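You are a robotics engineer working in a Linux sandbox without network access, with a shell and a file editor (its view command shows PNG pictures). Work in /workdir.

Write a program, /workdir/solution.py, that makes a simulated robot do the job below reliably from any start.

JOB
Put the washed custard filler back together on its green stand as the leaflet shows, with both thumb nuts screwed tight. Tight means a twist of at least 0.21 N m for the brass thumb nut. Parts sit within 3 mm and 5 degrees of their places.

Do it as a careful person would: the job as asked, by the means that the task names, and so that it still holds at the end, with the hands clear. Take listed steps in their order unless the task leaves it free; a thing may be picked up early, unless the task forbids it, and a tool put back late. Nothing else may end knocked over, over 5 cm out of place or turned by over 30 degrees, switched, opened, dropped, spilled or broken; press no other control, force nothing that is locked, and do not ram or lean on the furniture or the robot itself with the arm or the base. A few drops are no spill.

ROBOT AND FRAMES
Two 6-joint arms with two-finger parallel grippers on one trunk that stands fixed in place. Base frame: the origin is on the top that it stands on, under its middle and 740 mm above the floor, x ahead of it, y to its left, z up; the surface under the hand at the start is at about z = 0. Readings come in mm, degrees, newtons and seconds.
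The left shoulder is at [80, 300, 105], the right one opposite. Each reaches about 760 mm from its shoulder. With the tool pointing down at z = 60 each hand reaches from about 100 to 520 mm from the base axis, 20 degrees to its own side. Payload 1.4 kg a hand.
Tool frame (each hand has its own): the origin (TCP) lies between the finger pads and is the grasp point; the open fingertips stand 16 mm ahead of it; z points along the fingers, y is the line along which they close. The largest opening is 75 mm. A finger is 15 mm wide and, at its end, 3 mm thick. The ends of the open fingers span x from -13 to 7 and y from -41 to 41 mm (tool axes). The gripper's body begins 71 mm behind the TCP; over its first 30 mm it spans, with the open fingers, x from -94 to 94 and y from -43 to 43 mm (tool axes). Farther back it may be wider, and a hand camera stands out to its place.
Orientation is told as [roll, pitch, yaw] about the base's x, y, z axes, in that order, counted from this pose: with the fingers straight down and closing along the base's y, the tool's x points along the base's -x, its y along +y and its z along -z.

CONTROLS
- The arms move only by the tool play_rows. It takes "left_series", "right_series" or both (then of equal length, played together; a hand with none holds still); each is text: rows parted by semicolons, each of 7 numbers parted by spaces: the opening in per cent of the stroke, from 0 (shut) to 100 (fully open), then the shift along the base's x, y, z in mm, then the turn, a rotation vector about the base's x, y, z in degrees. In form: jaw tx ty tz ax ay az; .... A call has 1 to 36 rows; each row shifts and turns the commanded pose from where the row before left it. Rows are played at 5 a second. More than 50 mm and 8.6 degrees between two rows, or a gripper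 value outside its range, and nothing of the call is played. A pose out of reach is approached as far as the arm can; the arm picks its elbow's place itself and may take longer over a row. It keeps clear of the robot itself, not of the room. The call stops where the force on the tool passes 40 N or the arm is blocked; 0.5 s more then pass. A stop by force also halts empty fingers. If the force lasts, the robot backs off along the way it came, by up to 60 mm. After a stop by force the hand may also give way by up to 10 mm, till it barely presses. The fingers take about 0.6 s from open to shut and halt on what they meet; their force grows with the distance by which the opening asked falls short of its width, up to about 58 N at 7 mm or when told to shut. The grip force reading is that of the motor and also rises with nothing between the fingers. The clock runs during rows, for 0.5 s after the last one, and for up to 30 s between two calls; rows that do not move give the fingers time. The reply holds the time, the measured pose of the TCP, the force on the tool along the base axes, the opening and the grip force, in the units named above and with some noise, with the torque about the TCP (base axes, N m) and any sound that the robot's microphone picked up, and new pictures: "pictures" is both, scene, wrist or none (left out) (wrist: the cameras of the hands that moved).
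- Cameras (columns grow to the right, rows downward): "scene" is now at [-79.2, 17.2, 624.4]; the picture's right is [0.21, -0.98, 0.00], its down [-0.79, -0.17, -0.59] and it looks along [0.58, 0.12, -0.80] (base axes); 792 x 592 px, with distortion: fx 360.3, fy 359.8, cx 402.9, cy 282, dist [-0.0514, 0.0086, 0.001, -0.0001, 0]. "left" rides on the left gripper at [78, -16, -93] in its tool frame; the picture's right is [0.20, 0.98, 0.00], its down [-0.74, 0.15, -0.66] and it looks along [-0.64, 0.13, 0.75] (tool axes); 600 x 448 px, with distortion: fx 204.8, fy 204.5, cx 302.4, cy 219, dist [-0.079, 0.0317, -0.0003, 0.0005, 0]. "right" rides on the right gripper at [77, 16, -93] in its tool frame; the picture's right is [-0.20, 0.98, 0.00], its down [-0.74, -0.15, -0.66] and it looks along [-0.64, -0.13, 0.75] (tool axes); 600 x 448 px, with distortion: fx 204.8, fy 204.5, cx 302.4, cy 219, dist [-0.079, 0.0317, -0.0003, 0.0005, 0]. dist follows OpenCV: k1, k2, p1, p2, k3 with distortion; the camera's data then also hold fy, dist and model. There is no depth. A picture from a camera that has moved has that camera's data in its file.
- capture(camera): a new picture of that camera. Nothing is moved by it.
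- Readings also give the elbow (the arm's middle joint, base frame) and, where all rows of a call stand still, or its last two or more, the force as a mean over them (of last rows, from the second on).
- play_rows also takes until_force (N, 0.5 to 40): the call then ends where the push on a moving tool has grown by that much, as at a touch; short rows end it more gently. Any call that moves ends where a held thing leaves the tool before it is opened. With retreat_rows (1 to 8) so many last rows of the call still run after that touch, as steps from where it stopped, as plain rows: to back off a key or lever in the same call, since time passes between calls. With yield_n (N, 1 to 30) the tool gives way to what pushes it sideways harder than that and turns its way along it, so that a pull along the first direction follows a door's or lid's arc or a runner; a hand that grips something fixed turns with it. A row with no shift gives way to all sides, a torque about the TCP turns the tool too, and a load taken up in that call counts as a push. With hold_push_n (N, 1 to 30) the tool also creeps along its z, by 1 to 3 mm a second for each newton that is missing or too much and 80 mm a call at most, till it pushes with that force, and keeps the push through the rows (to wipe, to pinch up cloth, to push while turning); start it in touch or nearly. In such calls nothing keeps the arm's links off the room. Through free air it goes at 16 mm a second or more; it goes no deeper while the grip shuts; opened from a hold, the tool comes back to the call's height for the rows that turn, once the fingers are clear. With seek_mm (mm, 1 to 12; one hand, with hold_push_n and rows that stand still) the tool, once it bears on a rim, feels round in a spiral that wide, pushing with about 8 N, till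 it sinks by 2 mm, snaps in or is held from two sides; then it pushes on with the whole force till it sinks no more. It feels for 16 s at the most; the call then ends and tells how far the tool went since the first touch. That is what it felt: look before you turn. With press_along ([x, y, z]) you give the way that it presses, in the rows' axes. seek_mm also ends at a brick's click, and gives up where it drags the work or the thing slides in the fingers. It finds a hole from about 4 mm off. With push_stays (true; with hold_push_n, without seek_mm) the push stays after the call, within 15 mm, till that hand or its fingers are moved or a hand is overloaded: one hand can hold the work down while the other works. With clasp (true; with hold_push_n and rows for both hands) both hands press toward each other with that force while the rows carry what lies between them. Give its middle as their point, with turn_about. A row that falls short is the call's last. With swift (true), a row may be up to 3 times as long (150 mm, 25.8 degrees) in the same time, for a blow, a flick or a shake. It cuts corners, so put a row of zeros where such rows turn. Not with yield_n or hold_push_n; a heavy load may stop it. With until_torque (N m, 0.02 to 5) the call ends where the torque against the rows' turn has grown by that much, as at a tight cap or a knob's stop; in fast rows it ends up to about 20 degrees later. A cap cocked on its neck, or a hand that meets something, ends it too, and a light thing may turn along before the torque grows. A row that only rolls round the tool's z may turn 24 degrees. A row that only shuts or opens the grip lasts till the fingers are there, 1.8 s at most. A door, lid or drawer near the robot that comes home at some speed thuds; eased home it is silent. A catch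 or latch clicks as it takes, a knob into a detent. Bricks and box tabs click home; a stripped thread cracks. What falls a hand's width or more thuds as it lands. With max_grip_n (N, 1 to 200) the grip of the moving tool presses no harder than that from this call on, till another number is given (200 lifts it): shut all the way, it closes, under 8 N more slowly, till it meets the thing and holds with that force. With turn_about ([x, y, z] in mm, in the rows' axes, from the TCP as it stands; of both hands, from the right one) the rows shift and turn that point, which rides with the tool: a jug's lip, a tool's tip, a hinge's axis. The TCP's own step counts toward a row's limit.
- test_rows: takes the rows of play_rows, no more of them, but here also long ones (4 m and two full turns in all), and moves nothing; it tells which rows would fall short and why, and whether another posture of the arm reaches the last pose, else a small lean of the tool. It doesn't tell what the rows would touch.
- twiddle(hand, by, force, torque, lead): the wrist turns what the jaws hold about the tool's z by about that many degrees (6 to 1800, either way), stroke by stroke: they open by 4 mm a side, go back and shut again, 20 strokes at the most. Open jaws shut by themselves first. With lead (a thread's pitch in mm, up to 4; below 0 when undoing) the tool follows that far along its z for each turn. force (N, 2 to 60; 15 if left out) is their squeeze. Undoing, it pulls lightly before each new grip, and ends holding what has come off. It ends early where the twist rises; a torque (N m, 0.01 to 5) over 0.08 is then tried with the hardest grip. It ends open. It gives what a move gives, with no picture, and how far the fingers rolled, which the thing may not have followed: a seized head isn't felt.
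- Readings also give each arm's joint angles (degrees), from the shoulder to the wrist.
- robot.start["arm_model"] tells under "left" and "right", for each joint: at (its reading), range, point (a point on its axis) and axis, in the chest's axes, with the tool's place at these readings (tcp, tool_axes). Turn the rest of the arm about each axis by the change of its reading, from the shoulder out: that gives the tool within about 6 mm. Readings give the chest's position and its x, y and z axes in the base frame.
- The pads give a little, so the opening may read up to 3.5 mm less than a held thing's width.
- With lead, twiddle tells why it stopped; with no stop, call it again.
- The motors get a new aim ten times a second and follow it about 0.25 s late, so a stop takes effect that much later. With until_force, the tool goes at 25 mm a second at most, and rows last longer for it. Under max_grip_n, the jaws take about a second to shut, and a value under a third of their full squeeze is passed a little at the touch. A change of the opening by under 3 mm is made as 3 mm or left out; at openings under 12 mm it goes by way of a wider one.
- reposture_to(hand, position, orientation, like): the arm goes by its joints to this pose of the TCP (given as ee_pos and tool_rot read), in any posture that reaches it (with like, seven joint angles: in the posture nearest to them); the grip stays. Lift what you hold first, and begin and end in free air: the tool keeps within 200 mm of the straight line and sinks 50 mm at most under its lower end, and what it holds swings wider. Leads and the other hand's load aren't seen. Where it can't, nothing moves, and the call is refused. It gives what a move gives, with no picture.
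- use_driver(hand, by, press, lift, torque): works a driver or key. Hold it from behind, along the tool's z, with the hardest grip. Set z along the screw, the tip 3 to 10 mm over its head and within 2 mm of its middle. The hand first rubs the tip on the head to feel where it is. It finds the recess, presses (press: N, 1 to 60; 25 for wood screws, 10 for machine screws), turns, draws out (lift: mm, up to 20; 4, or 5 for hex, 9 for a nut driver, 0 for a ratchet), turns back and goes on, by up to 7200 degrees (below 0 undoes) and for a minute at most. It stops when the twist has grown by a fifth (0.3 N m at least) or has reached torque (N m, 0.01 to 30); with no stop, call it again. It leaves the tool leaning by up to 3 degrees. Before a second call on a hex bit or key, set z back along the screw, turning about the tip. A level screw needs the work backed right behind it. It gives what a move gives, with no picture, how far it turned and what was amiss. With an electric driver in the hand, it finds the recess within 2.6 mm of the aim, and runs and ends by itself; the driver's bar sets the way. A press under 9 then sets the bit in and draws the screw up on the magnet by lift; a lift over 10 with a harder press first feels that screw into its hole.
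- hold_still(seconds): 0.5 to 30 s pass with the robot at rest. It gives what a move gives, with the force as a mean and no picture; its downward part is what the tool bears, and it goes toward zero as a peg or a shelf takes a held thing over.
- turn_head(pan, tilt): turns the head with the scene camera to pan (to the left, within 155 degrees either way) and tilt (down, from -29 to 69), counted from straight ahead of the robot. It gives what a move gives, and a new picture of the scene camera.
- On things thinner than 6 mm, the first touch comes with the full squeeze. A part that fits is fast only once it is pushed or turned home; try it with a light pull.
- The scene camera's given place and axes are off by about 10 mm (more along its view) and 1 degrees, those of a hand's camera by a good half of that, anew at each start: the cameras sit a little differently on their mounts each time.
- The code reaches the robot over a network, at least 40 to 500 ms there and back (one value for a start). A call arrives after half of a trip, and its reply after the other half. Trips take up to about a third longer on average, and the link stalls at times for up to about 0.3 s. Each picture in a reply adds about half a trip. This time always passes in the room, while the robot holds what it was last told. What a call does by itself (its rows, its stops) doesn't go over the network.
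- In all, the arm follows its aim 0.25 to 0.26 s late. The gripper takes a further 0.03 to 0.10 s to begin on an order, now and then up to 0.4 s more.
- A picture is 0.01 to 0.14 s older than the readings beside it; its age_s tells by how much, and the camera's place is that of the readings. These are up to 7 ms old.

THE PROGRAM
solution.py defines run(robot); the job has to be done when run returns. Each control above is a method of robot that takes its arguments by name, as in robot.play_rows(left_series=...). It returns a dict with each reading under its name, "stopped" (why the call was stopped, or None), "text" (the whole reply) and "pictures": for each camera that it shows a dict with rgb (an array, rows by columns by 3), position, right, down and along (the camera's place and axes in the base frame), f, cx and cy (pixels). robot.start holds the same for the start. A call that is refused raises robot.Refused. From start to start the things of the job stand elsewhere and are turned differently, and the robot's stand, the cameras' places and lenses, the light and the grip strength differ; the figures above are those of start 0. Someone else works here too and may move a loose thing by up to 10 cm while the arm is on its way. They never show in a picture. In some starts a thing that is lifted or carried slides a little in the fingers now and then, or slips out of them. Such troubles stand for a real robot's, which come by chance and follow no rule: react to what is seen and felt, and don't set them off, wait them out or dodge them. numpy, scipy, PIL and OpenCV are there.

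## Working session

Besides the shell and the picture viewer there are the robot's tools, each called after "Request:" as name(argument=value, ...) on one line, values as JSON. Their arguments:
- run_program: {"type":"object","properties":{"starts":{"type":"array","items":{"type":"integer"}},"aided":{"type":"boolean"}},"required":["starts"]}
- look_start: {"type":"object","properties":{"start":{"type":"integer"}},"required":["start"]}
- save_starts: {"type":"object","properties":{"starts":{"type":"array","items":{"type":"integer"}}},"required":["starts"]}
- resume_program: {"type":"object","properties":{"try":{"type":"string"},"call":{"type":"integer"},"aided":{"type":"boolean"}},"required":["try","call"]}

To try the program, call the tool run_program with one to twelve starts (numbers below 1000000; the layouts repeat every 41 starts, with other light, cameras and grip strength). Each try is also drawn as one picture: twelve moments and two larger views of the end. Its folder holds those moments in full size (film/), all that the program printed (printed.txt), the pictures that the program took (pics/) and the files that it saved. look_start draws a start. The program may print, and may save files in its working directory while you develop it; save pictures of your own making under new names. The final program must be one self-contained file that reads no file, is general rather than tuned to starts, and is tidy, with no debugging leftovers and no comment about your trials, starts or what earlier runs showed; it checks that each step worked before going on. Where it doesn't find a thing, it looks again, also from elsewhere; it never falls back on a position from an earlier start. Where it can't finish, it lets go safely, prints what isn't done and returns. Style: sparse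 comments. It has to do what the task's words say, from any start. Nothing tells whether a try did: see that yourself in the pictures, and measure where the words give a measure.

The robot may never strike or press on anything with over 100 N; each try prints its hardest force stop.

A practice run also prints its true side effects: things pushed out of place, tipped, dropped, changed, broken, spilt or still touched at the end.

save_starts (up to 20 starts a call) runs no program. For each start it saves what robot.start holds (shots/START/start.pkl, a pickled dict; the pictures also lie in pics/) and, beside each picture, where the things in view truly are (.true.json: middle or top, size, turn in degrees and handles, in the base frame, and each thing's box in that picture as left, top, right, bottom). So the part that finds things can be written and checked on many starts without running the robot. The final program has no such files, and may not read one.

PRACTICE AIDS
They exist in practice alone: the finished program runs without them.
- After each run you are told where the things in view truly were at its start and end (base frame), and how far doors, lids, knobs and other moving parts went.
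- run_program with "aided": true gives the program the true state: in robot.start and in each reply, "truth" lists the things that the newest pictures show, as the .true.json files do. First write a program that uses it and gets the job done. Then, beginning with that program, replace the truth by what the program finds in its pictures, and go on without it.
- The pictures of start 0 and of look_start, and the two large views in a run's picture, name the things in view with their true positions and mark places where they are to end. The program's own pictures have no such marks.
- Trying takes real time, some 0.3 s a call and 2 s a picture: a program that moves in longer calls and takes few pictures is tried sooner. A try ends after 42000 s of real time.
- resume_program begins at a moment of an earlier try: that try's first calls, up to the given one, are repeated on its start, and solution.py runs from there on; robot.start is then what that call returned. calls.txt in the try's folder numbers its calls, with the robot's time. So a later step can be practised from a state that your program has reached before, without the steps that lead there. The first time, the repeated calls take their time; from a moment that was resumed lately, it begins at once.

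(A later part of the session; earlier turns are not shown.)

View /workdir/runs/086_start205023/film.png

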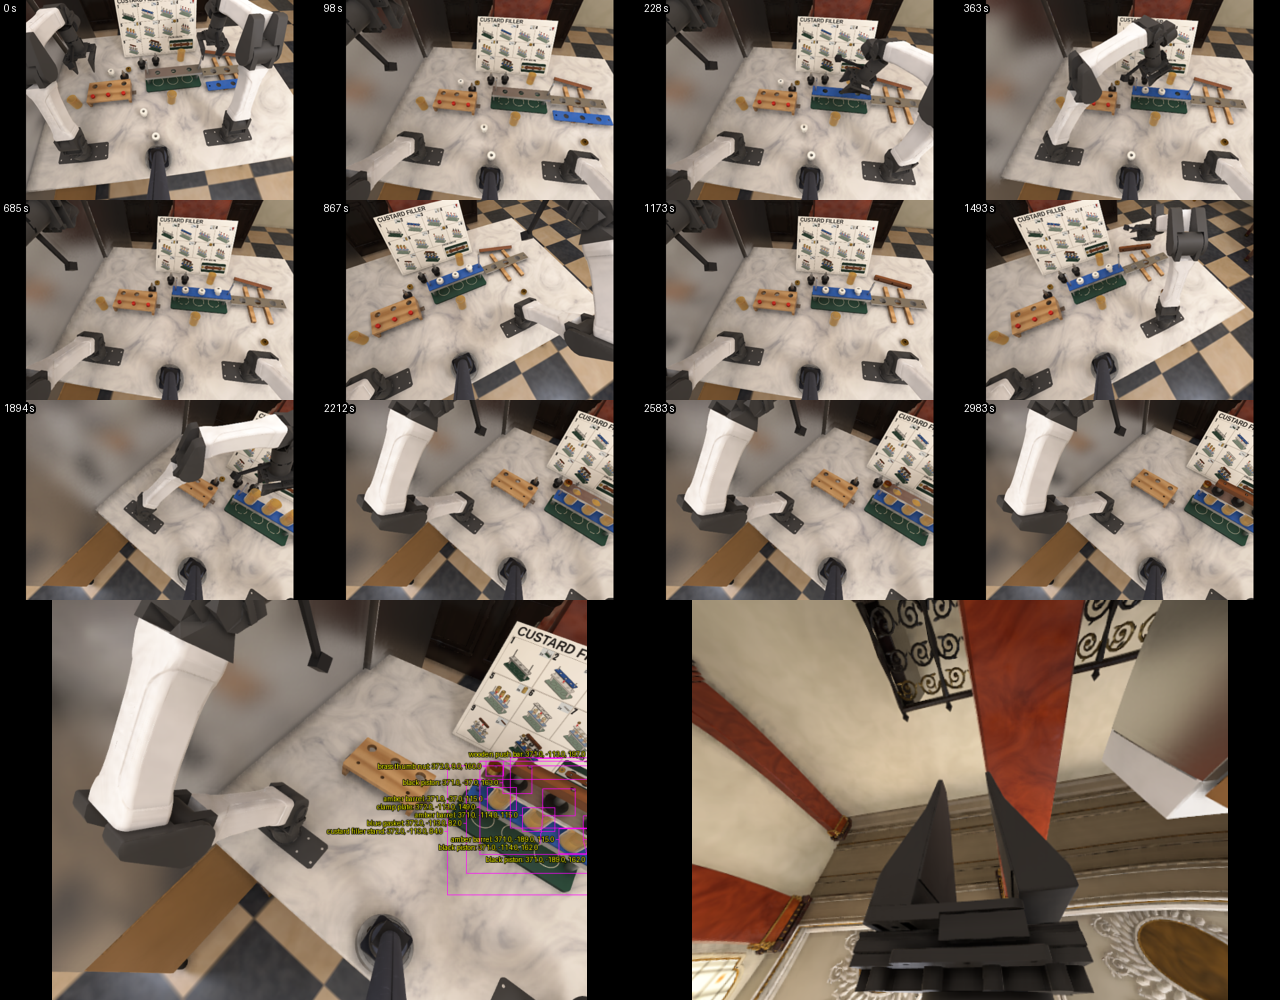

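```bash
cd /workdir && cat src/p5_world.py
```

```text
# ---------------------------------------------------------------- what is where

# Kind: how many, height of its foot, height and size of its coloured patch, least edge and colour match.
KINDS = {
    'gasket': (1, 16, 20, (52, 272), .6, .5), 'plate': (1, 16, 22, (52, 272), .52, .4),
    'rack': (1, 0, 40, (111, 200), .5, .5), 'bar': (1, 3, 15, (28, 200), .5, .35),
    'valve': (3, 24, 55, (18, 18), .33, .3), 'piston': (3, 0, 25, (44, 44), .48, .45),
    'barrel': (3, 0, 31, (48, 48), .5, .5), 'nut': (2, 0, 12, (28, 28), .7, .4),
    'nozzle': (3, 0, 51, (32, 32), .52, .35),
}
STRIPS = ('gasket', 'plate', 'bar')
# How far each kind is tipped over in the ways that it can come to rest.
ATTITUDES = {'gasket': (0,), 'plate': (0,), 'rack': (0,), 'bar': (0, 90, 45, -45), 'valve': (84, 180),
             'piston': (0, 80, 112), 'barrel': (0, 90), 'nut': (0, 90, 180), 'nozzle': (0, 78, 180)}
LEVELS = (0, 8, 16, 46, 84, 152)
RACK_TO_FRIDGE = 295
# What a match counts for when the part is not where and how such parts are put out to dry.
UNUSUAL = {'nozzle': 1, 'valve': .65, 'barrel': .85, 'piston': .9, 'nut': .95, 'bar': .95, 'gasket': .98,
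           'plate': .93, 'rack': .5}


def lying(kind, tilt, axis=1):
    """The pose of a part that rests on z = 0, tipped so far, with its middle over the origin."""
    shape, R = SHAPES[kind], about(axis, tilt)
    return pose([*-(R @ shape.centre)[:2], -(shape.corners @ R[2]).min()], R)


def leeway(kind, M, sigma, askew=False):
    """The covariance of a resting part's pose, given that of its place."""
    if kind in STRIPS or kind == 'rack':
        axes = np.kron(np.eye(2), about(2, heading(M[:3, 1]) - 90))
        roll, pitch = (10, 4) if askew else {'bar': (8, 2), 'rack': (.4, .4)}.get(kind, (1.5, 1))
        return axes @ spread(sigma, sigma, 3 + 4 * askew, pitch, roll, max(sigma / 3, 1.5)) @ axes.T
    if askew:
        return spread(sigma, sigma, 4, 10, 10, 10)
    if abs(M[2, 2]) > .9:
        return spread(sigma, sigma, 1, .4, .4, .1)
    return spread(sigma, sigma, 1, 3, 3, 3 + sigma)


def either_end_up(view, kind, M):
    """The better fit of a standing part and of the same on its head. A nut's top always fits more crisply."""
    shape, options = SHAPES[kind], [M]
    for _ in range(2):
        other = options[-1] @ pose(2 * shape.centre, FLIP)
        other[2, 3] += max(-1 - apply(other, shape.corners)[:, 2].min(), 0)
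        options.append(locate([view], shape, other, leeway(kind, other, 4), count=200))
    return max(options, key=lambda N: quality([view], shape, N)[0] + (.08 if kind == 'nut' else -.02) * (N[2, 2] < 0))


class Part:
    def __init__(self, kind, M, match=0.):
        self.kind, self.shape, self.pose, self.match = kind, SHAPES[kind], M, match
        self.seat = self.arm = self.origin = None
        self.home = self.doubted = self.cornered = self.strayed = self.awkward = False
        self.seen_from, self.failed, self.former = np.inf, [], M

    def middle(self):
        return apply(self.pose, self.shape.centre)

    def loose(self):
        return self.seat is None and self.arm is None and not self.doubted

    def on_table(self, view):
        """False if the part is at the table's height but the table is not seen around it."""
        around = ring(self.shape.radius + 12, 0)[:, :3] + self.middle() * [1, 1, 0]
        around = around[view.shows(around)]
        if self.middle()[2] > 50 or len(around) < 6:
            return True
        return sample(view.tint('pale', 1), view.project(around[None])).mean() > .5

    def over(self, tool):
        """How far the part stands above the finger ends."""
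        return apply(self.pose, self.shape.corners)[:, 2].max() - apply(tool, [0, 0, 16])[2]


class Obstacles:
    """Bodies (shape, pose) or (shape, pose, extra room to be left)."""

    def __init__(self, bodies):
        self.shapes = [body[0] for body in bodies]
        self.local = np.array([inverse(body[1]) for body in bodies])
        self.pads = np.array([sum(body[2:]) for body in bodies])
        self.low, self.high = (np.array([getattr(s, end) for s in self.shapes]) for end in ('low', 'high'))

    def gap(self, bodies, enough=30., floor=True):
        """The least distance of the bodies from these obstacles and from the table."""
        least = enough
        for shape, M in bodies:
            if floor:
                least = min(least, apply(M, shape.corners)[:, 2].min())
            c = (self.local @ M @ np.r_[shape.centre, 1])[:, :3]
            for k in np.flatnonzero(length(c - c.clip(self.low, self.high)) - shape.radius < max(least, 0) + self.pads):
                X, reach = apply(self.local[k] @ M, shape.surface()), max(least, 0) + self.pads[k]
                X = X[((X > self.low[k] - reach) & (X < self.high[k] + reach)).all(1)]
                if len(X):
                    least = min(least, self.shapes[k].gap(X).min() - self.pads[k])
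        return least

    def room(self, point):
        return self.gap([(DOT, pose(point))], 150, False)


class World:
    def __init__(self, robot):
        self.robot, self.calibration = robot, Calibration()
        self.arms = [Arm(robot, name, self.calibration) for name in SIDES]
        self.parts, self.fixtures, self.ghosts = [], {}, []
        self.has_stand, self.reference, self.bound = False, STAND, 470.
        self.unsettled = False

    def bodies(self, skip=(), stand=True):
        """Everything known but the arms' moving links."""
        M = self.calibration.stand()
        for part in self.parts:
            if part.arm:
                part.pose = part.arm.tool() @ part.arm.grip
            elif part.seat is not None:
                part.pose = M @ part.seat
        feet = [(shape, pose([60, 300 * side, 0])) for shape in (PEDESTAL, FOOT) for side in SIDES.values()]
        parts = [(part.shape, part.pose) for part in self.parts if part not in skip]
        return [*feet, *self.fixtures.values(), *[(STAND, M)] * (stand and self.has_stand), *parts]

    def obstacles(self, arm, skip, other_at, guard):
        """What an arm has to keep off, with room for the guard that keeps the robot clear of itself."""
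        other = self.arms[arm is self.arms[0]].bodies(other_at)
        things = [(shape, M, guard * (shape in (PEDESTAL, FOOT))) for shape, M in self.bodies([arm.held, *skip])]
        return [*things, *((*body, guard + 15) for body in other), (MAST, pose(), .7 * guard), self.wall()]

    def wall(self):
        return WALL, pose([300, self.bound, 0])

    def keep_bound(self):
        """The arms stay within a hand's width of where things are known to lie, and off the fridge."""
        edge = max(apply(part.pose, part.shape.corners)[:, 1].max() for part in self.parts)
        fridge = [part.middle()[1] + RACK_TO_FRIDGE for part in self.parts if part.kind == 'rack']
        self.bound = max(self.bound, min([edge + 55, *fridge]))

    def scene_view(self, picture):
        given = pose(picture['position'], Rotation.from_matrix(
            np.transpose([picture[axis] for axis in ('right', 'down', 'along')])).as_matrix())
        view = View(picture, given)
        view.eye = lambda x: given @ nudge(pose(), x[Calibration.SCENE])
        view.own, view.blurred = [body for arm in self.arms for body in arm.bodies()], True
        return view

    def wrist_view(self, arm):
        view = View(arm.picture(), pose())
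        view.eye, view.blurred = arm.eye(), False
        view.pose = view.eye(self.calibration.x)
        view.mounted = [shape for shape, _ in arm.hand(pose(), arm.opening)[:2]]
        view.side, view.own = arm.side, self.arms[arm is self.arms[0]].bodies()
        return view

    def prepare(self, view, skip=(), stand=True):
        view.pose = view.eye(self.calibration.x)
        view.bodies = view.own + self.bodies([*skip, *(part for part in self.parts if part.doubted)], stand)
        if not view.blurred:
            tool = view.pose @ inverse(self.calibration.mount(view.side))
            view.bodies += [(shape, tool) for shape in view.mounted]
        return view

    def gauge_gripper(self, arm):
        known = self.calibration
        return known.measure(View(arm.picture(), pose()), gripper_edges(arm.side, arm.opening),
                             lambda x: known.mount(arm.side, x), lambda x: pose())

    def gauge(self, view):
        """Learns from the stand, if it is in sight; where it is not as expected, it may have been shifted."""
        known, plates = self.calibration, [part for part in self.parts if part.kind == 'plate' and part.home]
        self.reference = PLATED_STAND if plates else STAND
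        share = visible_edges(self.prepare(view, plates, stand=False), self.reference, known.stand())[2]
        for shift, needed, least in (0, .18, .4), (5, .35, .6), (35, .45, .65):
            if share > needed:
                before = known.P.copy()
                known.loosen(shift, shift / 3)
                if known.measure(view, self.reference, view.eye, known.stand, least):
                    return True
                known.P = before
        return False

    def find_stand(self, view):
        self.prepare(view, stand=False)
        for x, y, yaw in patches(view, 'green', 8, (70, 280))[:3]:
            M = locate([view], STAND, pose([x, y, 0], about(2, yaw)), spread(15, 20, 6, .5, .5, 4), count=800)
            if min(quality([view], STAND, M)[:2]) > .45:
                known = self.calibration
                known.origin, known.x[known.STAND] = pose([*M[:2, 3], 0], about(2, heading(M[:3, 0]))), 0
                known.loosen(30, 6)
                self.has_stand = True
                return self.gauge(view)
        return False

    def find_leaflet(self, view):
        shape, found = LEAFLET, []
        self.fixtures.pop('leaflet', None)
        self.prepare(view)
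        for x, y in product(range(450, 700, 50), range(-300, 400, 60)):
            M = search([view], shape, pose([x, y, 0]), spread(20, 25, 1, .3, .3, 2), 150, 3)
            edge, _, share = quality([view], shape, M)
            found.append((edge * min(share, .7), len(found), M))
        score, _, M = max(found)
        if score > .25:
            self.fixtures['leaflet'] = shape, locate([view], shape, M, spread(5, 5, 1, .3, .3, 1))
        return score > .25

    def find_rails(self, views):
        """Finds the rails on which the plate lies at first."""
        for plate in self.parts:
            if plate.kind == 'plate' and not plate.strayed:
                views = [self.prepare(view) for view in views]
                starts = [pose([*plate.pose[:2, 3], 0], about(2, heading(plate.pose[:3, 0]) + yaw)) for yaw in (0, 180)]
                found = [locate(views, RAILS, M, spread(s, s, .5, .2, .2, s / 8)) for M in starts for s in (5, 15)]
                M = max(found, key=lambda option: sum(quality(views, RAILS, option)[:2]))
                if sum(quality(views, RAILS, M)[:2]) > .4:
                    self.fixtures['rails'] = RAILS, M

    def count(self, kind):
        return sum(part.kind == kind and not part.doubted for part in self.parts)

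    def missing(self):
        return [kind for kind, (count, *_) in KINDS.items() if self.count(kind) < count]

    def match(self, view, kind, M, expected=False):
        """How well a part of this kind at M fits the picture; below 1 it is not there."""
        edge, colour, share = quality([view], SHAPES[kind], M)
        plain = min(edge / .85, colour / .12)
        edge, colour = edge / (KINDS[kind][4] - .09 * (kind == 'nut' and lean(M) > 30)), colour / KINDS[kind][5]
        if kind == 'nozzle':
            return (edge + .25 * (min(colour, 1.2) - .5)) * min(1, share / .55)
        return max(min(edge, (edge + colour) / 2, 1.3 * colour), .8 * edge * expected, plain) * min(1, share / .45)

    def guesses(self, view, sought, X, yaw, things):
        """Groups of poses in which a part could rest on the ray through X, each with how odd it is:
        as put out to dry, resting otherwise, or askew against something."""
        kind, shape, eye = sought.kind, sought.shape, view.pose[:3, 3]

        def spot(z):
            return eye + (X - eye) * (z - eye[2]) / (X[2] - eye[2])

        def placed(rest, level, point=shape.centre):
            rest = shifted(rest, apply(rest, point) * [-1, -1, 0])
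            x, y, _ = spot(level + apply(rest, point)[2])
            if level and not things.room([x, y, level - 3]) < 0 < things.room([x, y, level + 6]):
                return []
            yaws = range(0, 360, 30) if abs(rest[2, 2]) < .99 and kind not in STRIPS else [yaw]
            return [pose([x, y, level], about(2, way)) @ rest for way in yaws]

        if kind != 'valve' or things.room([*X[:2], 25]) < 5 or not self.count('rack'):
            yield 0, [pose([*X[:2], KINDS[kind][1]], about(2, yaw))]
        heads = {'nozzle': [45 * UP], 'piston': [shape.painted.centre]}.get(kind, [])
        for tilt, level, point in product(ATTITUDES[kind], LEVELS, [shape.centre, *heads]):
            if tilt or abs(level - KINDS[kind][1]) > 4:
                yield 1, placed(lying(kind, tilt), level, point)
        for level in LEVELS * sought.strayed:
            if things.room(spot(level + 15)) < shape.radius:
                tilts = (-20, -12, -5, 5, 12, 20) if kind in STRIPS else range(0, 180, 30)
                yield 2, [M for tilt in tilts for M in placed(lying(kind, tilt, kind not in STRIPS), level)]

    def explain(self, view, sought, X, yaw):
        """The pose of the sought part that best fits a patch of its colour at X, as a new part."""
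        kind, shape, size = sought.kind, sought.shape, KINDS[sought.kind][3][1]
        things = Obstacles(self.bodies([sought, *(part for part in self.parts if part.doubted)]))
        best = Part(kind, pose())
        for odd, group in self.guesses(view, sought, X, yaw, things):
            rough = [search([view], shape, M, leeway(kind, M, 8 + size / 30, odd > 1), 60 + size, 2) for M in group]
            for M in sorted(rough, key=lambda M: merit(view, shape, M, 1))[-3:]:
                if kind in STRIPS:
                    M = slid(view, shape, fit([view], shape, M, M, leeway(kind, M, 4, odd > 1))[0])
                part = Part(kind, locate([view], shape, M, leeway(kind, M, 4, odd > 1), count=150, rounds=3))
                part.match = self.match(view, kind, part.pose) * (UNUSUAL[kind] * part.on_table(view) if odd else 1)
                if odd > 1:
                    part.match *= (.8 if kind == 'nozzle' else .92) * (things.gap([(shape, part.pose)], 6, False) < 5)
                usual = .15 * (not sought.strayed)
                best = max(best, part, key=lambda p: p.match + usual * (p.match > 1 and lean(p.pose) < 20))
            if best.match > 1.25 and kind not in STRIPS and not sought.strayed:
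                break
        return best

    def candidates(self, view, kind):
        sought = next((part for part in self.parts if part.kind == kind and part.doubted), Part(kind, pose()))
        height, size = KINDS[kind][2:4]
        found = patches(view, sought.shape.colour, height, size)
        spots = np.c_[found[:, :2], np.full(len(found), height)]
        shown = np.any([view.shows(spots + corner, view.own) for corner in box((-9, 9), (-9, 9), [0])], 0)
        shown &= view.shows(spots, view.bodies[len(view.own):])
        chosen = np.arange(len(found))[:3] if size[1] > 60 else np.flatnonzero(shown)[:8]
        if sought.strayed and size[1] < 60:
            screens = [body for body in view.bodies if body[0].colour in (None, sought.shape.colour)]
            chosen = [*chosen, *np.flatnonzero(view.shows(spots, screens) & ~shown)[:3]]
        return [self.explain(view, sought, spots[k], found[k, 2]) for k in chosen]

    def discover(self, view, kind):
        new = []
        for part in sorted(self.candidates(self.prepare(view), kind), key=lambda part: -part.match):
            skip = [p for p in self.parts if p.doubted or (p.kind, kind) == ('rack', 'valve')]
            known, middle = Obstacles([(MAST, pose(), 15), *self.bodies(skip)]), part.middle()
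            plain = kind in STRIPS and part.match > 1.5
            alone = known.gap([(part.shape, part.pose)], 0, False) > -10 and (plain or known.room(middle) > 4)
            ghosts = sum(k == kind and length(X - middle) < 25 for k, X in self.ghosts)
            ghosts += kind == 'nozzle' and view.blurred and any(p.kind == kind for p in skip)
            double = new and not view.shows(middle[None], new)[0]
            if part.match > 1 + .15 * ghosts and self.count(kind) < KINDS[kind][0] and alone and not double:
                self.adopt(part)
                new.append((part.shape, part.pose))

    def adopt(self, part):
        doubted = [p for p in self.parts if p.kind == part.kind and p.doubted]
        if doubted:
            old = min(doubted, key=lambda p: length(p.middle() - part.middle()))
            part.failed, part.former, part.strayed = old.failed, old.pose, True
            self.parts.remove(old)
        self.parts.append(part)
        self.keep_bound()

    def doubt(self, part):
        """Marks a part as missing; its last place stays an obstacle till it is found."""
        if part.pose[2, 3] > 40:
            part.pose = pose([*part.pose[:2, 3], 0], part.pose[:3, :3])
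        part.doubted = part.strayed = self.unsettled = True
        part.seat, part.home = None, False

    def reject(self, part):
        """Doubts a part, and asks for a better match before one is believed to be there again."""
        self.ghosts.append((part.kind, part.middle()))
        self.doubt(part)

    def scan(self, view):
        for kind in self.missing():
            self.discover(view, kind)
            if kind == 'plate' and 'rails' not in self.fixtures:
                self.find_rails([view])

    def refine(self, view, part, sigma, least=0):
        """Looks for a loose part near where it was seen; tells whether it is there."""
        self.prepare(view, [p for p in self.parts if p is part or (p.kind, part.kind) == ('valve', 'rack')])
        M = locate([view], part.shape, part.pose, leeway(part.kind, part.pose, sigma), count=40 * sigma + 100)
        if sigma > 7 and (part.kind in STRIPS or part.strayed or lean(M) > 30 or sigma > 12):
            other = self.explain(view, part, part.middle(), heading(part.pose[:3, 1]) - 90).pose
            lead = -.1 if part.strayed and sigma > 8 else .05
            if merit(view, part.shape, other) > merit(view, part.shape, M) + lead:
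                M = other
        if part.kind in STRIPS:
            M = aligned(view, part.shape, M)
        if part.kind in ('nut', 'nozzle') and abs(M[2, 2]) > .9 and length(M[:3, 3] - view.pose[:3, 3]) < 260:
            M = either_end_up(view, part.kind, M)
        match = self.match(view, part.kind, M, True)
        twins = [p.pose for p in self.parts if p.kind == part.kind and p is not part and not p.doubted]
        there = match > max(least, .62 if length(M[:3, 3] - part.pose[:3, 3]) < 2.5 else .9)
        there &= all(length((M - N)[:3, 3]) > 10 for N in twins)
        if there:
            part.pose, part.match = M, match
        return there

    def bears_out(self, view, part, sigma, least=0):
        """Makes sure of a part, unless it is hidden in this view; rejects it if it is not there."""
        if self.in_sight(view, part) > .4 and not any(self.refine(view, part, s, least) for s in (sigma, 14)):
            self.reject(part)
        return not part.doubted

    def in_sight(self, view, part):
        return visible_edges(self.prepare(view, [part]), part.shape, part.pose)[2]

    def review(self, view):
        """Improves the loose parts that a hand's picture shows well, and misses those that are plainly gone."""
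        for part in self.parts:
            distance = length(part.middle() - view.pose[:3, 3])
            if part.loose() and distance < min(330, max(part.seen_from + 30, 260)):
                if self.in_sight(view, part) > .6:
                    if self.refine(view, part, 6):
                        part.seen_from = distance
                    elif distance < 260 and part.kind != 'rack' and not self.refine(view, part, 14):
                        self.doubt(part)

    def weigh(self, view, arm):
        """Measures how the held part sits in the fingers; tells whether it was seen there."""
        part, tool = arm.held, view.pose @ inverse(self.calibration.mount(arm.side))
        self.prepare(view, [part])
        expected = tool @ arm.taken
        lever = np.eye(6)
        lever[:3, 3:] = np.radians(np.cross(np.eye(3), expected[:3, 3] - apply(tool, PAD)).T)
        lever = lever @ np.kron(np.eye(2), tool[:3, :3])
        snug, slack = (lever @ spread(*s) @ lever.T for s in ((1.2, .4, 1, 1, 2.5, 1), (5, .6, 5, 1.5, 10, 1.5)))
        M = fit([view], part.shape, tool @ arm.grip, expected, snug, (3, 2, 2))[0]
        near = quality([view], part.shape, M)[0]
        for swivel, lead in (0, .06), (-25, .15), (25, .15):
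            if swivel and (near > .5 or part.kind in STRIPS):
                break
            start = tool @ pose(PAD, about(1, swivel)) @ pose(-PAD) @ arm.grip
            N = locate([view], part.shape, start, slack, count=600, rounds=5)
            far = quality([view], part.shape, N)[0]
            if far * min(1, extent(view, part.shape, N) / (.95 * extent(view, part.shape, M) + 1e-6)) > near + lead:
                M, near, arm.taken = N, far, inverse(tool) @ N
        if part.kind in STRIPS and (N := aligned(view, part.shape, M)) is not M:
            M, arm.taken = N, inverse(tool) @ N
        if near > .3:
            arm.grip = inverse(tool) @ M
        return near > .3

    def seated(self, view, part, seat, proud):
        """Where the part is in the stand's frame, if it is seen on its seat or up to so far above it."""
        self.prepare(view, [part])
        stand, shape, found = self.calibration.stand(), part.shape, [(0, 0, None)]
        cov = spread(.5, .5, 2, .7, .7, .3)
        for height in np.arange(0, proud + 1, 4.):
            start = stand @ shifted(seat, height * UP)
            near = fit([view], shape, start, start, cov)[0]
            for M in near, locate([view], shape, start, 2 * cov, count=150, rounds=3):
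                edge, colour, _ = quality([view], shape, M)
                M = inverse(stand) @ M
                like = edge > .55 if shape.colour in ('white', 'steel') else edge > .4 and colour > .2
                if like and M[2, 3] > seat[2, 3] - 3:
                    found.append((edge + .6 * colour - abs(M[2, 3] - seat[2, 3]).clip(0, 3) / 100, len(found), M))
        return max(found)[2]
```

```bash
cd /workdir && sed -n 1,420p src/p7_job.py
```

```text
# ---------------------------------------------------------------- moving and looking

class Lost(Trouble):
    pass


class Missing(Trouble):
    pass


class Worker:
    """Takes the arms through free air, one at a time, and finds things."""

    def __init__(self, robot):
        self.robot, self.world = robot, World(robot)
        self.arms, self.calibration = self.world.arms, self.world.calibration
        self.mishaps = Trouble, robot.Refused, ArithmeticError, LookupError, ValueError

    def holds(self, arm):
        return arm.held is not None and abs(arm.opening + 1.5 - width(arm.held.kind, arm.grip)) < 6

    def check_hold(self, arm):
        if arm.held and not self.holds(arm):
            raise Lost(f'the {arm.held.kind} is not in the fingers')

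    def move(self, arm, path, **options):
        ran = arm.follow(path, **options)
        self.check_hold(arm)
        if not ran:
            raise Trouble(f'the {arm.name} arm was stopped: {arm.reply["stopped"] or "it fell short"}')

    def travel(self, arm, goal, margin=25., **options):
        if not arm.room(goal) > -3:
            raise Trouble('a place is out of reach')
        arm.trim[:] = 0
        if abs(goal - arm.angles()).max() > .3:
            planner = max((Planner(self.world, arm, guard=guard) for guard in (ROOMY, SNUG)),
                          key=lambda option: min(option.gap(q, arm.span(), 4) for q in (arm.angles(), goal)))
            self.move(arm, arm.swing(planner.route(goal, margin)), **options)
            arm.suspect(arm.reach(goal.clip(*arm.limits())), 6)

    def slide(self, arm, M, step=8., **options):
        self.move(arm, arm.straight(arm.tool(), M, step), **options)

    def hover(self, arm, M, tolerance):
        self.travel(arm, arm.run_up(arm.eased(shifted(M, 6 * UP), 2 * LEAN))[0], 15)
        arm.settle(arm.eased(M, 2 * LEAN), tolerance, tries=2, picture=True)

    def rise(self, arm, height, kind=None, **options):
        for up in np.linspace(height, 5, 5):
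            M = arm.eased(shifted(arm.tool(), up * UP), LEAN + up / 6, PAD, kind in STRIPS)
            if arm.room(arm.solve(M)) > -1:
                arm.shift(M, 6, **options)
                break
        self.check_hold(arm)

    def back_off(self, arm):
        """Gets clear of the robot's body, whose guard lets the hand go only some ways."""
        roomy, snug = (Planner(self.world, arm, guard=guard) for guard in (ROOMY, SNUG))
        least = min(snug.gap(arm.angles(), arm.span()), 4) - 1
        ways = [arm.solve(arm.eased(shifted(arm.tool(), d), LEAN)) for d in box((-25, 0, 25), (-25, 0, 25), (10, 40))]
        for q in sorted((q for q in ways if arm.room(q) > 0), key=lambda q: -roomy.gap(q, arm.span(), 60)):
            if snug.gap(q, arm.span()) > least and arm.allowed([q]):
                return arm.play(arm.aims([q]), 1)

    def park(self, arm):
        if not parked(arm):
            self.travel(arm, PARK)

    def take_turn(self, arm):
        self.park(self.arms[arm is self.arms[0]])

    def overview(self, pan=8, tilt=53):
        reply = self.robot.turn_head(pan=pan, tilt=tilt)
        for arm in self.arms:
            arm.read(reply)
        return self.world.scene_view(reply['pictures']['scene'])

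    def look(self, arm):
        view, stretched = self.world.wrist_view(arm), int(arm.stretched(arm.tool()))
        self.calibration.loosen(4 * stretched, stretched)
        view.gauged = self.world.gauge(view)
        self.calibration.loosen(4 * stretched, stretched)
        return view

    def peek(self, arm, points, earlier, margin=25., **options):
        """Looks at the points from a new side."""
        self.take_turn(arm)
        earlier.append(Planner(self.world, arm).vantage(points, earlier, margin + 5, **options))
        self.travel(arm, earlier[-1], margin, picture=True)
        return self.look(arm)

    def outlooks(self, near):
        """Views of the table from more and more places, those near a point first."""
        for arm in self.arms:
            if not parked(arm):
                yield self.look(arm)
        for pan, tilt in (8, 53), (40, 58), (-25, 58):
            for arm in self.arms:
                self.park(arm)
            yield self.overview(pan, tilt)
        regions, earlier = [near[:2], near[:2], *product((130, 300, 500), (520, 300, 80, -150, -380))], []
        for x, y in sorted(regions, key=lambda region: length(region - near[:2])):
            points = box((x - 90, x, x + 90), (y - 100, y, y + 100), [15])
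            try:
                yield self.peek(self.arms[int(y < 0)], points, earlier, 35, distances=(220, 400))
            except Trouble as trouble:
                print(trouble)

    def examine(self, part):
        """Takes a close look at a part; if it is not there, it counts as missing from its former place."""
        part.seen_from = 260
        arm = max(self.arms, key=lambda option: option.side * part.pose[1, 3] + 100 * (not parked(option)))
        view = self.peek(arm, apply(part.pose, part.shape.corners), [], 15, distances=(130, 230), of=part)
        if not self.world.bears_out(view, part, 12, 1):
            part.pose = part.former

    def confirm(self):
        """Examines the parts that have strayed or that matched only weakly."""
        for part in self.world.parts:
            if part.kind in FITS and part.loose() and (part.strayed or part.match < 1.15) and part.seen_from > 260:
                self.examine(part)

    def seek(self, enough, most=None):
        """Looks for missing parts till enough of them are known."""
        world = self.world
        self.confirm()
        if not enough():
            near = [part.middle() for part in world.parts if part.doubted] or [np.array([200, 500])]
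            for view in islice(self.outlooks(near[-1]), most):
                world.scan(view)
                self.confirm()
                if enough():
                    break
            else:
                world.ghosts *= bool(most)
        world.unsettled = False
        return enough()

    def survey(self):
        """Finds the stand, gauges both arms on it, and then finds the parts."""
        world = self.world
        for arm in self.arms:
            world.gauge_gripper(arm)
        world.find_stand(world.scene_view(self.robot.start['pictures']['scene']))
        for arm in self.arms:
            self.move(arm, arm.swing([arm.angles(), arm.angles() - [0, 30, 0, 0, 0, 0], PARK]))
        for pan in 8, 30, -15:
            view = self.overview(pan)
            if world.has_stand and world.gauge(view) or world.find_stand(view):
                break
        else:
            raise Trouble('the stand is not to be seen')
        world.find_leaflet(view)
        world.scan(view)
        corners = [*box((-55, 55), (-140, 0, 140), [8]), *box([0], STUDS, (SHELF, STUD_TOP))]
        points, views = apply(self.calibration.stand(), corners), []
        for arm in self.arms:
            tried, good = [], 0
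            while good < 5 and len(tried) < 9:
                try:
                    views.append(self.peek(arm, points, tried, 45 if good < 2 else 25))
                    good += views[-1].gauged
                    views[-1].maps.clear()
                except Trouble as trouble:
                    print(trouble)
                    tried.append(arm.angles())
            self.park(arm)
        world.parts, world.fixtures = [], {}
        view = self.overview()
        world.gauge(view)
        world.find_leaflet(view)
        world.scan(view)
        for view in views:
            world.review(view)
            world.scan(view)
            view.maps.clear()
        try:
            self.seek(lambda: not world.missing())
        except Trouble as trouble:
            print(trouble)


# ---------------------------------------------------------------- the job

STEPS = {'gasket': (0,), 'nozzle': STATIONS, 'valve': STATIONS, 'barrel': STATIONS, 'plate': (0,), 'nut': STUDS,
         'piston': STATIONS, 'bar': (0,)}
GUIDES = {'gasket': STUDS, 'plate': STUDS, 'bar': STATIONS}
PUSH_FITS = ('nozzle', 'piston', 'bar')
FORCES = {'piston': 20, 'bar': 16}
GIVE = .19
TWIST = .5


class Screwer:
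    """Turns a nut that sits on its stud, stroke by stroke."""

    OPEN = FITS['nut'].width + 14

    def __init__(self, job, nut):
        self.job, self.nut = job, nut
        seat = job.calibration.stand() @ pose([0, nut.seat[1, 3], CLAMPED])
        plans = [(arm, *plan_strokes(job.world, arm, nut, seat)) for arm in job.arms]
        self.arm, self.sweep, self.tilt, self.yaw = max(plans, key=lambda p: p[1] / (2.5 + parked(p[0]) + p[0].snags))
        if not self.sweep:
            raise Trouble('a nut cannot be turned')
        arm = self.arm
        job.take_turn(arm)
        arm.jaw = self.OPEN
        job.hover(arm, self.at(0, 20), 1.2)
        job.look(arm)
        arm.shift(self.at(0), 3)

    def at(self, angle, higher=0.):
        _, y, z = self.nut.seat[:3, 3]
        place = pose([0, y, max(z - PITCH * angle / 360, CLAMPED) + higher])
        return self.job.calibration.stand() @ place @ holding('nut', self.yaw - angle, self.tilt)

    def arc(self, start, end, step=7):
        t = np.linspace(0, 1, int(abs(end - start) / step) + 2)[1:]
        angles = start + (end - start) * (t + t * t * (3 - 2 * t)) / 2
        return self.arm.solve(np.array([self.at(angle) for angle in angles]))

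    def angle(self):
        return max(-offset(self.arm.tool(), self.at(0))[5], 0)

    def grip(self, force):
        """Opens, turns back and takes the nut anew."""
        arm = self.arm
        if not arm.jaw:
            self.job.move(arm, self.arc(self.angle(), 0, 12), still=2, jaw=self.OPEN, swift=True)
        arm.play(still=1, jaw=0, max_grip_n=force)
        if abs(arm.opening + 1.5 - FITS['nut'].width) > 5:
            self.leave()
            raise Trouble('the nut is not between the fingers')

    def count(self):
        angle = self.angle()
        self.nut.seat = shifted(self.nut.seat, -PITCH * angle / 360 * UP)
        return angle

    def run_down(self, lowest):
        """Turns lightly till the nut is so low or bears; tells whether it bears."""
        arm, bears = self.arm, False
        while not bears and self.nut.seat[2, 3] > lowest + .08:
            self.grip(25)
            end = min(self.sweep, (self.nut.seat[2, 3] - lowest) / PITCH * 360)
            if self.nut.seat[2, 3] > CLAMPED + .8:
                arm.play(arm.aims(self.arc(0, end, 12), 1), 1, swift=True)
            else:
                arm.play(arm.aims(self.arc(0, end, 6), 1), 1, until_torque=.15)
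            bears = 'torque' in str(arm.reply['stopped']) or arm.moment[2] > .22 or self.angle() < end / 4
            if bears:
                arm.relax()
            self.count()
        return bears

    def tighten(self):
        """Turns with the full grip till the twist is reached; returns how far that took."""
        arm, turned = self.arm, 0.
        while turned < 720:
            self.grip(200)
            aim, twist, most = 0., 0., 0.
            while aim < self.sweep and twist < TWIST and twist > most - .15:
                aim += 2 if twist > .2 or aim < 6 else 5
                arm.play(arm.aims(self.arc(aim - 1, aim), 1), 1)
                twist = arm.moment[2]
                most = max(most, twist)
            arm.relax()
            turned += max(self.count(), 1)
            if most > .8 * TWIST:
                return turned
            turned += 30
        raise Trouble('a nut does not come tight')

    def leave(self):
        """Lets go and makes sure that the nut stands as low as its turns say."""
        job, nut = self.job, self.nut
        self.arm.set_jaw(self.OPEN)
        job.calibration.loosen(.4, .15)
        job.rise(self.arm, 26, picture=True)
        seat, counted = pose([0, nut.seat[1, 3], CLAMPED]), nut.seat[2, 3] - CLAMPED
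        proud = job.on_seat(self.arm, nut, seat)
        if proud is None:
            job.world.doubt(nut)
            raise Trouble('the nut is not on its stud')
        if proud > max(counted, 0) + 2.5:
            nut.seat = shifted(seat, min(proud, FITS['nut'].seat - CLAMPED) * UP)
            raise Trouble('the nut has not gone down as far as it was turned')


class Job(Worker):
    def __init__(self, robot):
        super().__init__(robot)
        self.clamped = False

    def placed(self, kind):
        return [part for part in self.world.parts if part.kind == kind and part.home]

    def free(self, kind):
        taken = [part.seat[1, 3] for part in self.placed(kind)]
        return [y for y in STEPS[kind] if y not in taken]

    def loose(self, kind):
        return [part for part in self.world.parts if part.kind == kind and part.loose()]

    def goal(self, kind, y):
        """The poses in which a part can be let go at a station, and how far it comes down onto them."""
        fit = FITS[kind]
        return self.calibration.stand() @ settings(kind, pose([0, y, fit.release])), fit.entry - fit.release + 12

    def overlook(self, arm, part, M):
        """Takes the hand high over its grasp M, leaned or shifted outward as far as that takes, or else to
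        some other place from which it sees the part."""
        planner, outward = Planner(self.world, arm), arm.outward(M[:3, 3])
        height = max(125 - M[2, 3], part.over(M) + 45)
        options = product((0, 25, 50, -25, -50), range(0, 50, 5), (0, 25, 60, -25))
        for out, more, higher in sorted(options, key=lambda option: np.abs(option) @ [.6, 1, .08]):
            over = arm.leaned(shifted(M, (height + higher) * UP + out * outward)[None], more, PAD, False)[0]
            q = arm.solve(over)
            if arm.room(q) > 0 and not arm.stretched(over) and planner.gap(q, arm.jaw) > 8:
                return self.travel(arm, q, picture=True)
        q = planner.vantage(apply(part.pose, part.shape.corners), (), 15, (140, 260), part)
        self.travel(arm, q, 15, picture=True)

    def sight(self, view, part, sigma):
        if not self.world.bears_out(view, part, sigma):
            raise Trouble(f'the {part.kind} is not where it was')

    def plan(self, part, places, rise, arms=None):
        plan = plan_move(self.world, part, places, rise, arms)
        if not plan.arm:
            raise Trouble(f'the {part.kind} cannot be taken as planned')
        return plan

    def reach_for(self, arm, part, grasp):
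        """Brings the open fingers round a part after a last look at it; returns their pose in its frame,
        or None if the part is too far from where it was."""
        part.failed.append(grasp)
        hold = inverse(part.pose) @ grasp
        self.hover(arm, shifted(grasp, (part.over(grasp) + 15) * UP), 1.8)
        self.sight(self.look(arm), part, 2)
        if length(offset(part.pose @ hold, grasp)) > 12:
            part.failed.pop()
            return None
        self.slide(arm, shifted(part.pose @ hold, 6 * UP), 5, still=0)
        arm.settle(part.pose @ hold, 1.1)
        return hold

    def pick(self, part, places, rise):
        """Takes a loose part so that it can be brought to one of the places; returns the arm."""
        world, kind = self.world, part.kind
        _, arm, grasp, arm.jaw = self.plan(part, places, rise)
        self.take_turn(arm)
        part.failed.append(grasp)
        self.overlook(arm, part, grasp)
        part.failed.pop()
        view = self.look(arm)
        self.sight(view, part, 8)
        world.review(view)
        world.scan(view)
        for _ in range(3):
            _, _, grasp, arm.jaw = self.plan(part, places, rise, [arm])
            if (hold := self.reach_for(arm, part, grasp)) is not None:
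                break
        else:
            raise Trouble(f'the {kind} keeps shifting')
        arm.set_jaw(0, FITS[kind].squeeze)
        arm.held, arm.grip, arm.snags, part.arm = part, inverse(arm.tool()) @ part.pose, 0, arm
        arm.grip[1, 3] -= apply(arm.grip @ hold, PAD)[1]
        arm.taken, part.origin = arm.grip, part.pose
        self.check_hold(arm)
        foot = part.origin[2, 3]
        self.rise(arm, 40 if foot < 60 else max(FITS[kind].entry + 12 - foot, 25), kind)
        return arm

    def release(self, arm):
        part = arm.held
        part.pose = arm.tool() @ arm.grip
        arm.relax()
        arm.set_jaw(width(part.kind, arm.grip) + 12)
        part.arm = arm.held = None
        self.calibration.loosen(.4, .15)
        if sideways(arm.tool()):
            arm.shift(arm.tool() @ BACK, 6)
        self.rise(arm, max(part.over(arm.tool()), 0) + 22, part.kind, picture=True)

    def let_go(self, arm):
        """Gives up the held part, after lowering it onto whatever is below if it is still in the fingers."""
        part, planner, path = arm.held, Planner(self.world, arm), []
        while self.holds(arm):
            q = arm.solve(shifted(arm.tool(), -4 * (len(path) + 1) * UP))
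            if arm.room(q) < 0 or planner.gap(q, arm.span(), 1) < 0:
                break
            path.append(q)
        if path:
            arm.play(arm.aims(path), 1)
        self.release(arm)
        self.world.doubt(part)

    def put_down(self, arm, choices):
        """Sets the held part down at the first of these places that its grip allows."""
        part, planner = arm.held, Planner(self.world, arm)
        for stops in choices:
            k = planner.setting(part.kind, arm.grip, stops, 40)[1]
            if k is not None:
                M = stops[k] @ inverse(arm.grip)
                self.hover(arm, shifted(M, 28 * UP), 2)
                self.inspect(arm)
                M = stops[k] @ inverse(arm.grip)
                arm.settle(shifted(M, 2 * UP), 1., 2)
                arm.shift(shifted(M, -UP), 1)
                arm.play(still=8, jaw=arm.opening + 5)
                self.release(arm)
                part.pose, part.seen_from = settled(part.kind, stops[k]), np.inf
                return
        raise Trouble(f'no place to put the {part.kind} down')
```

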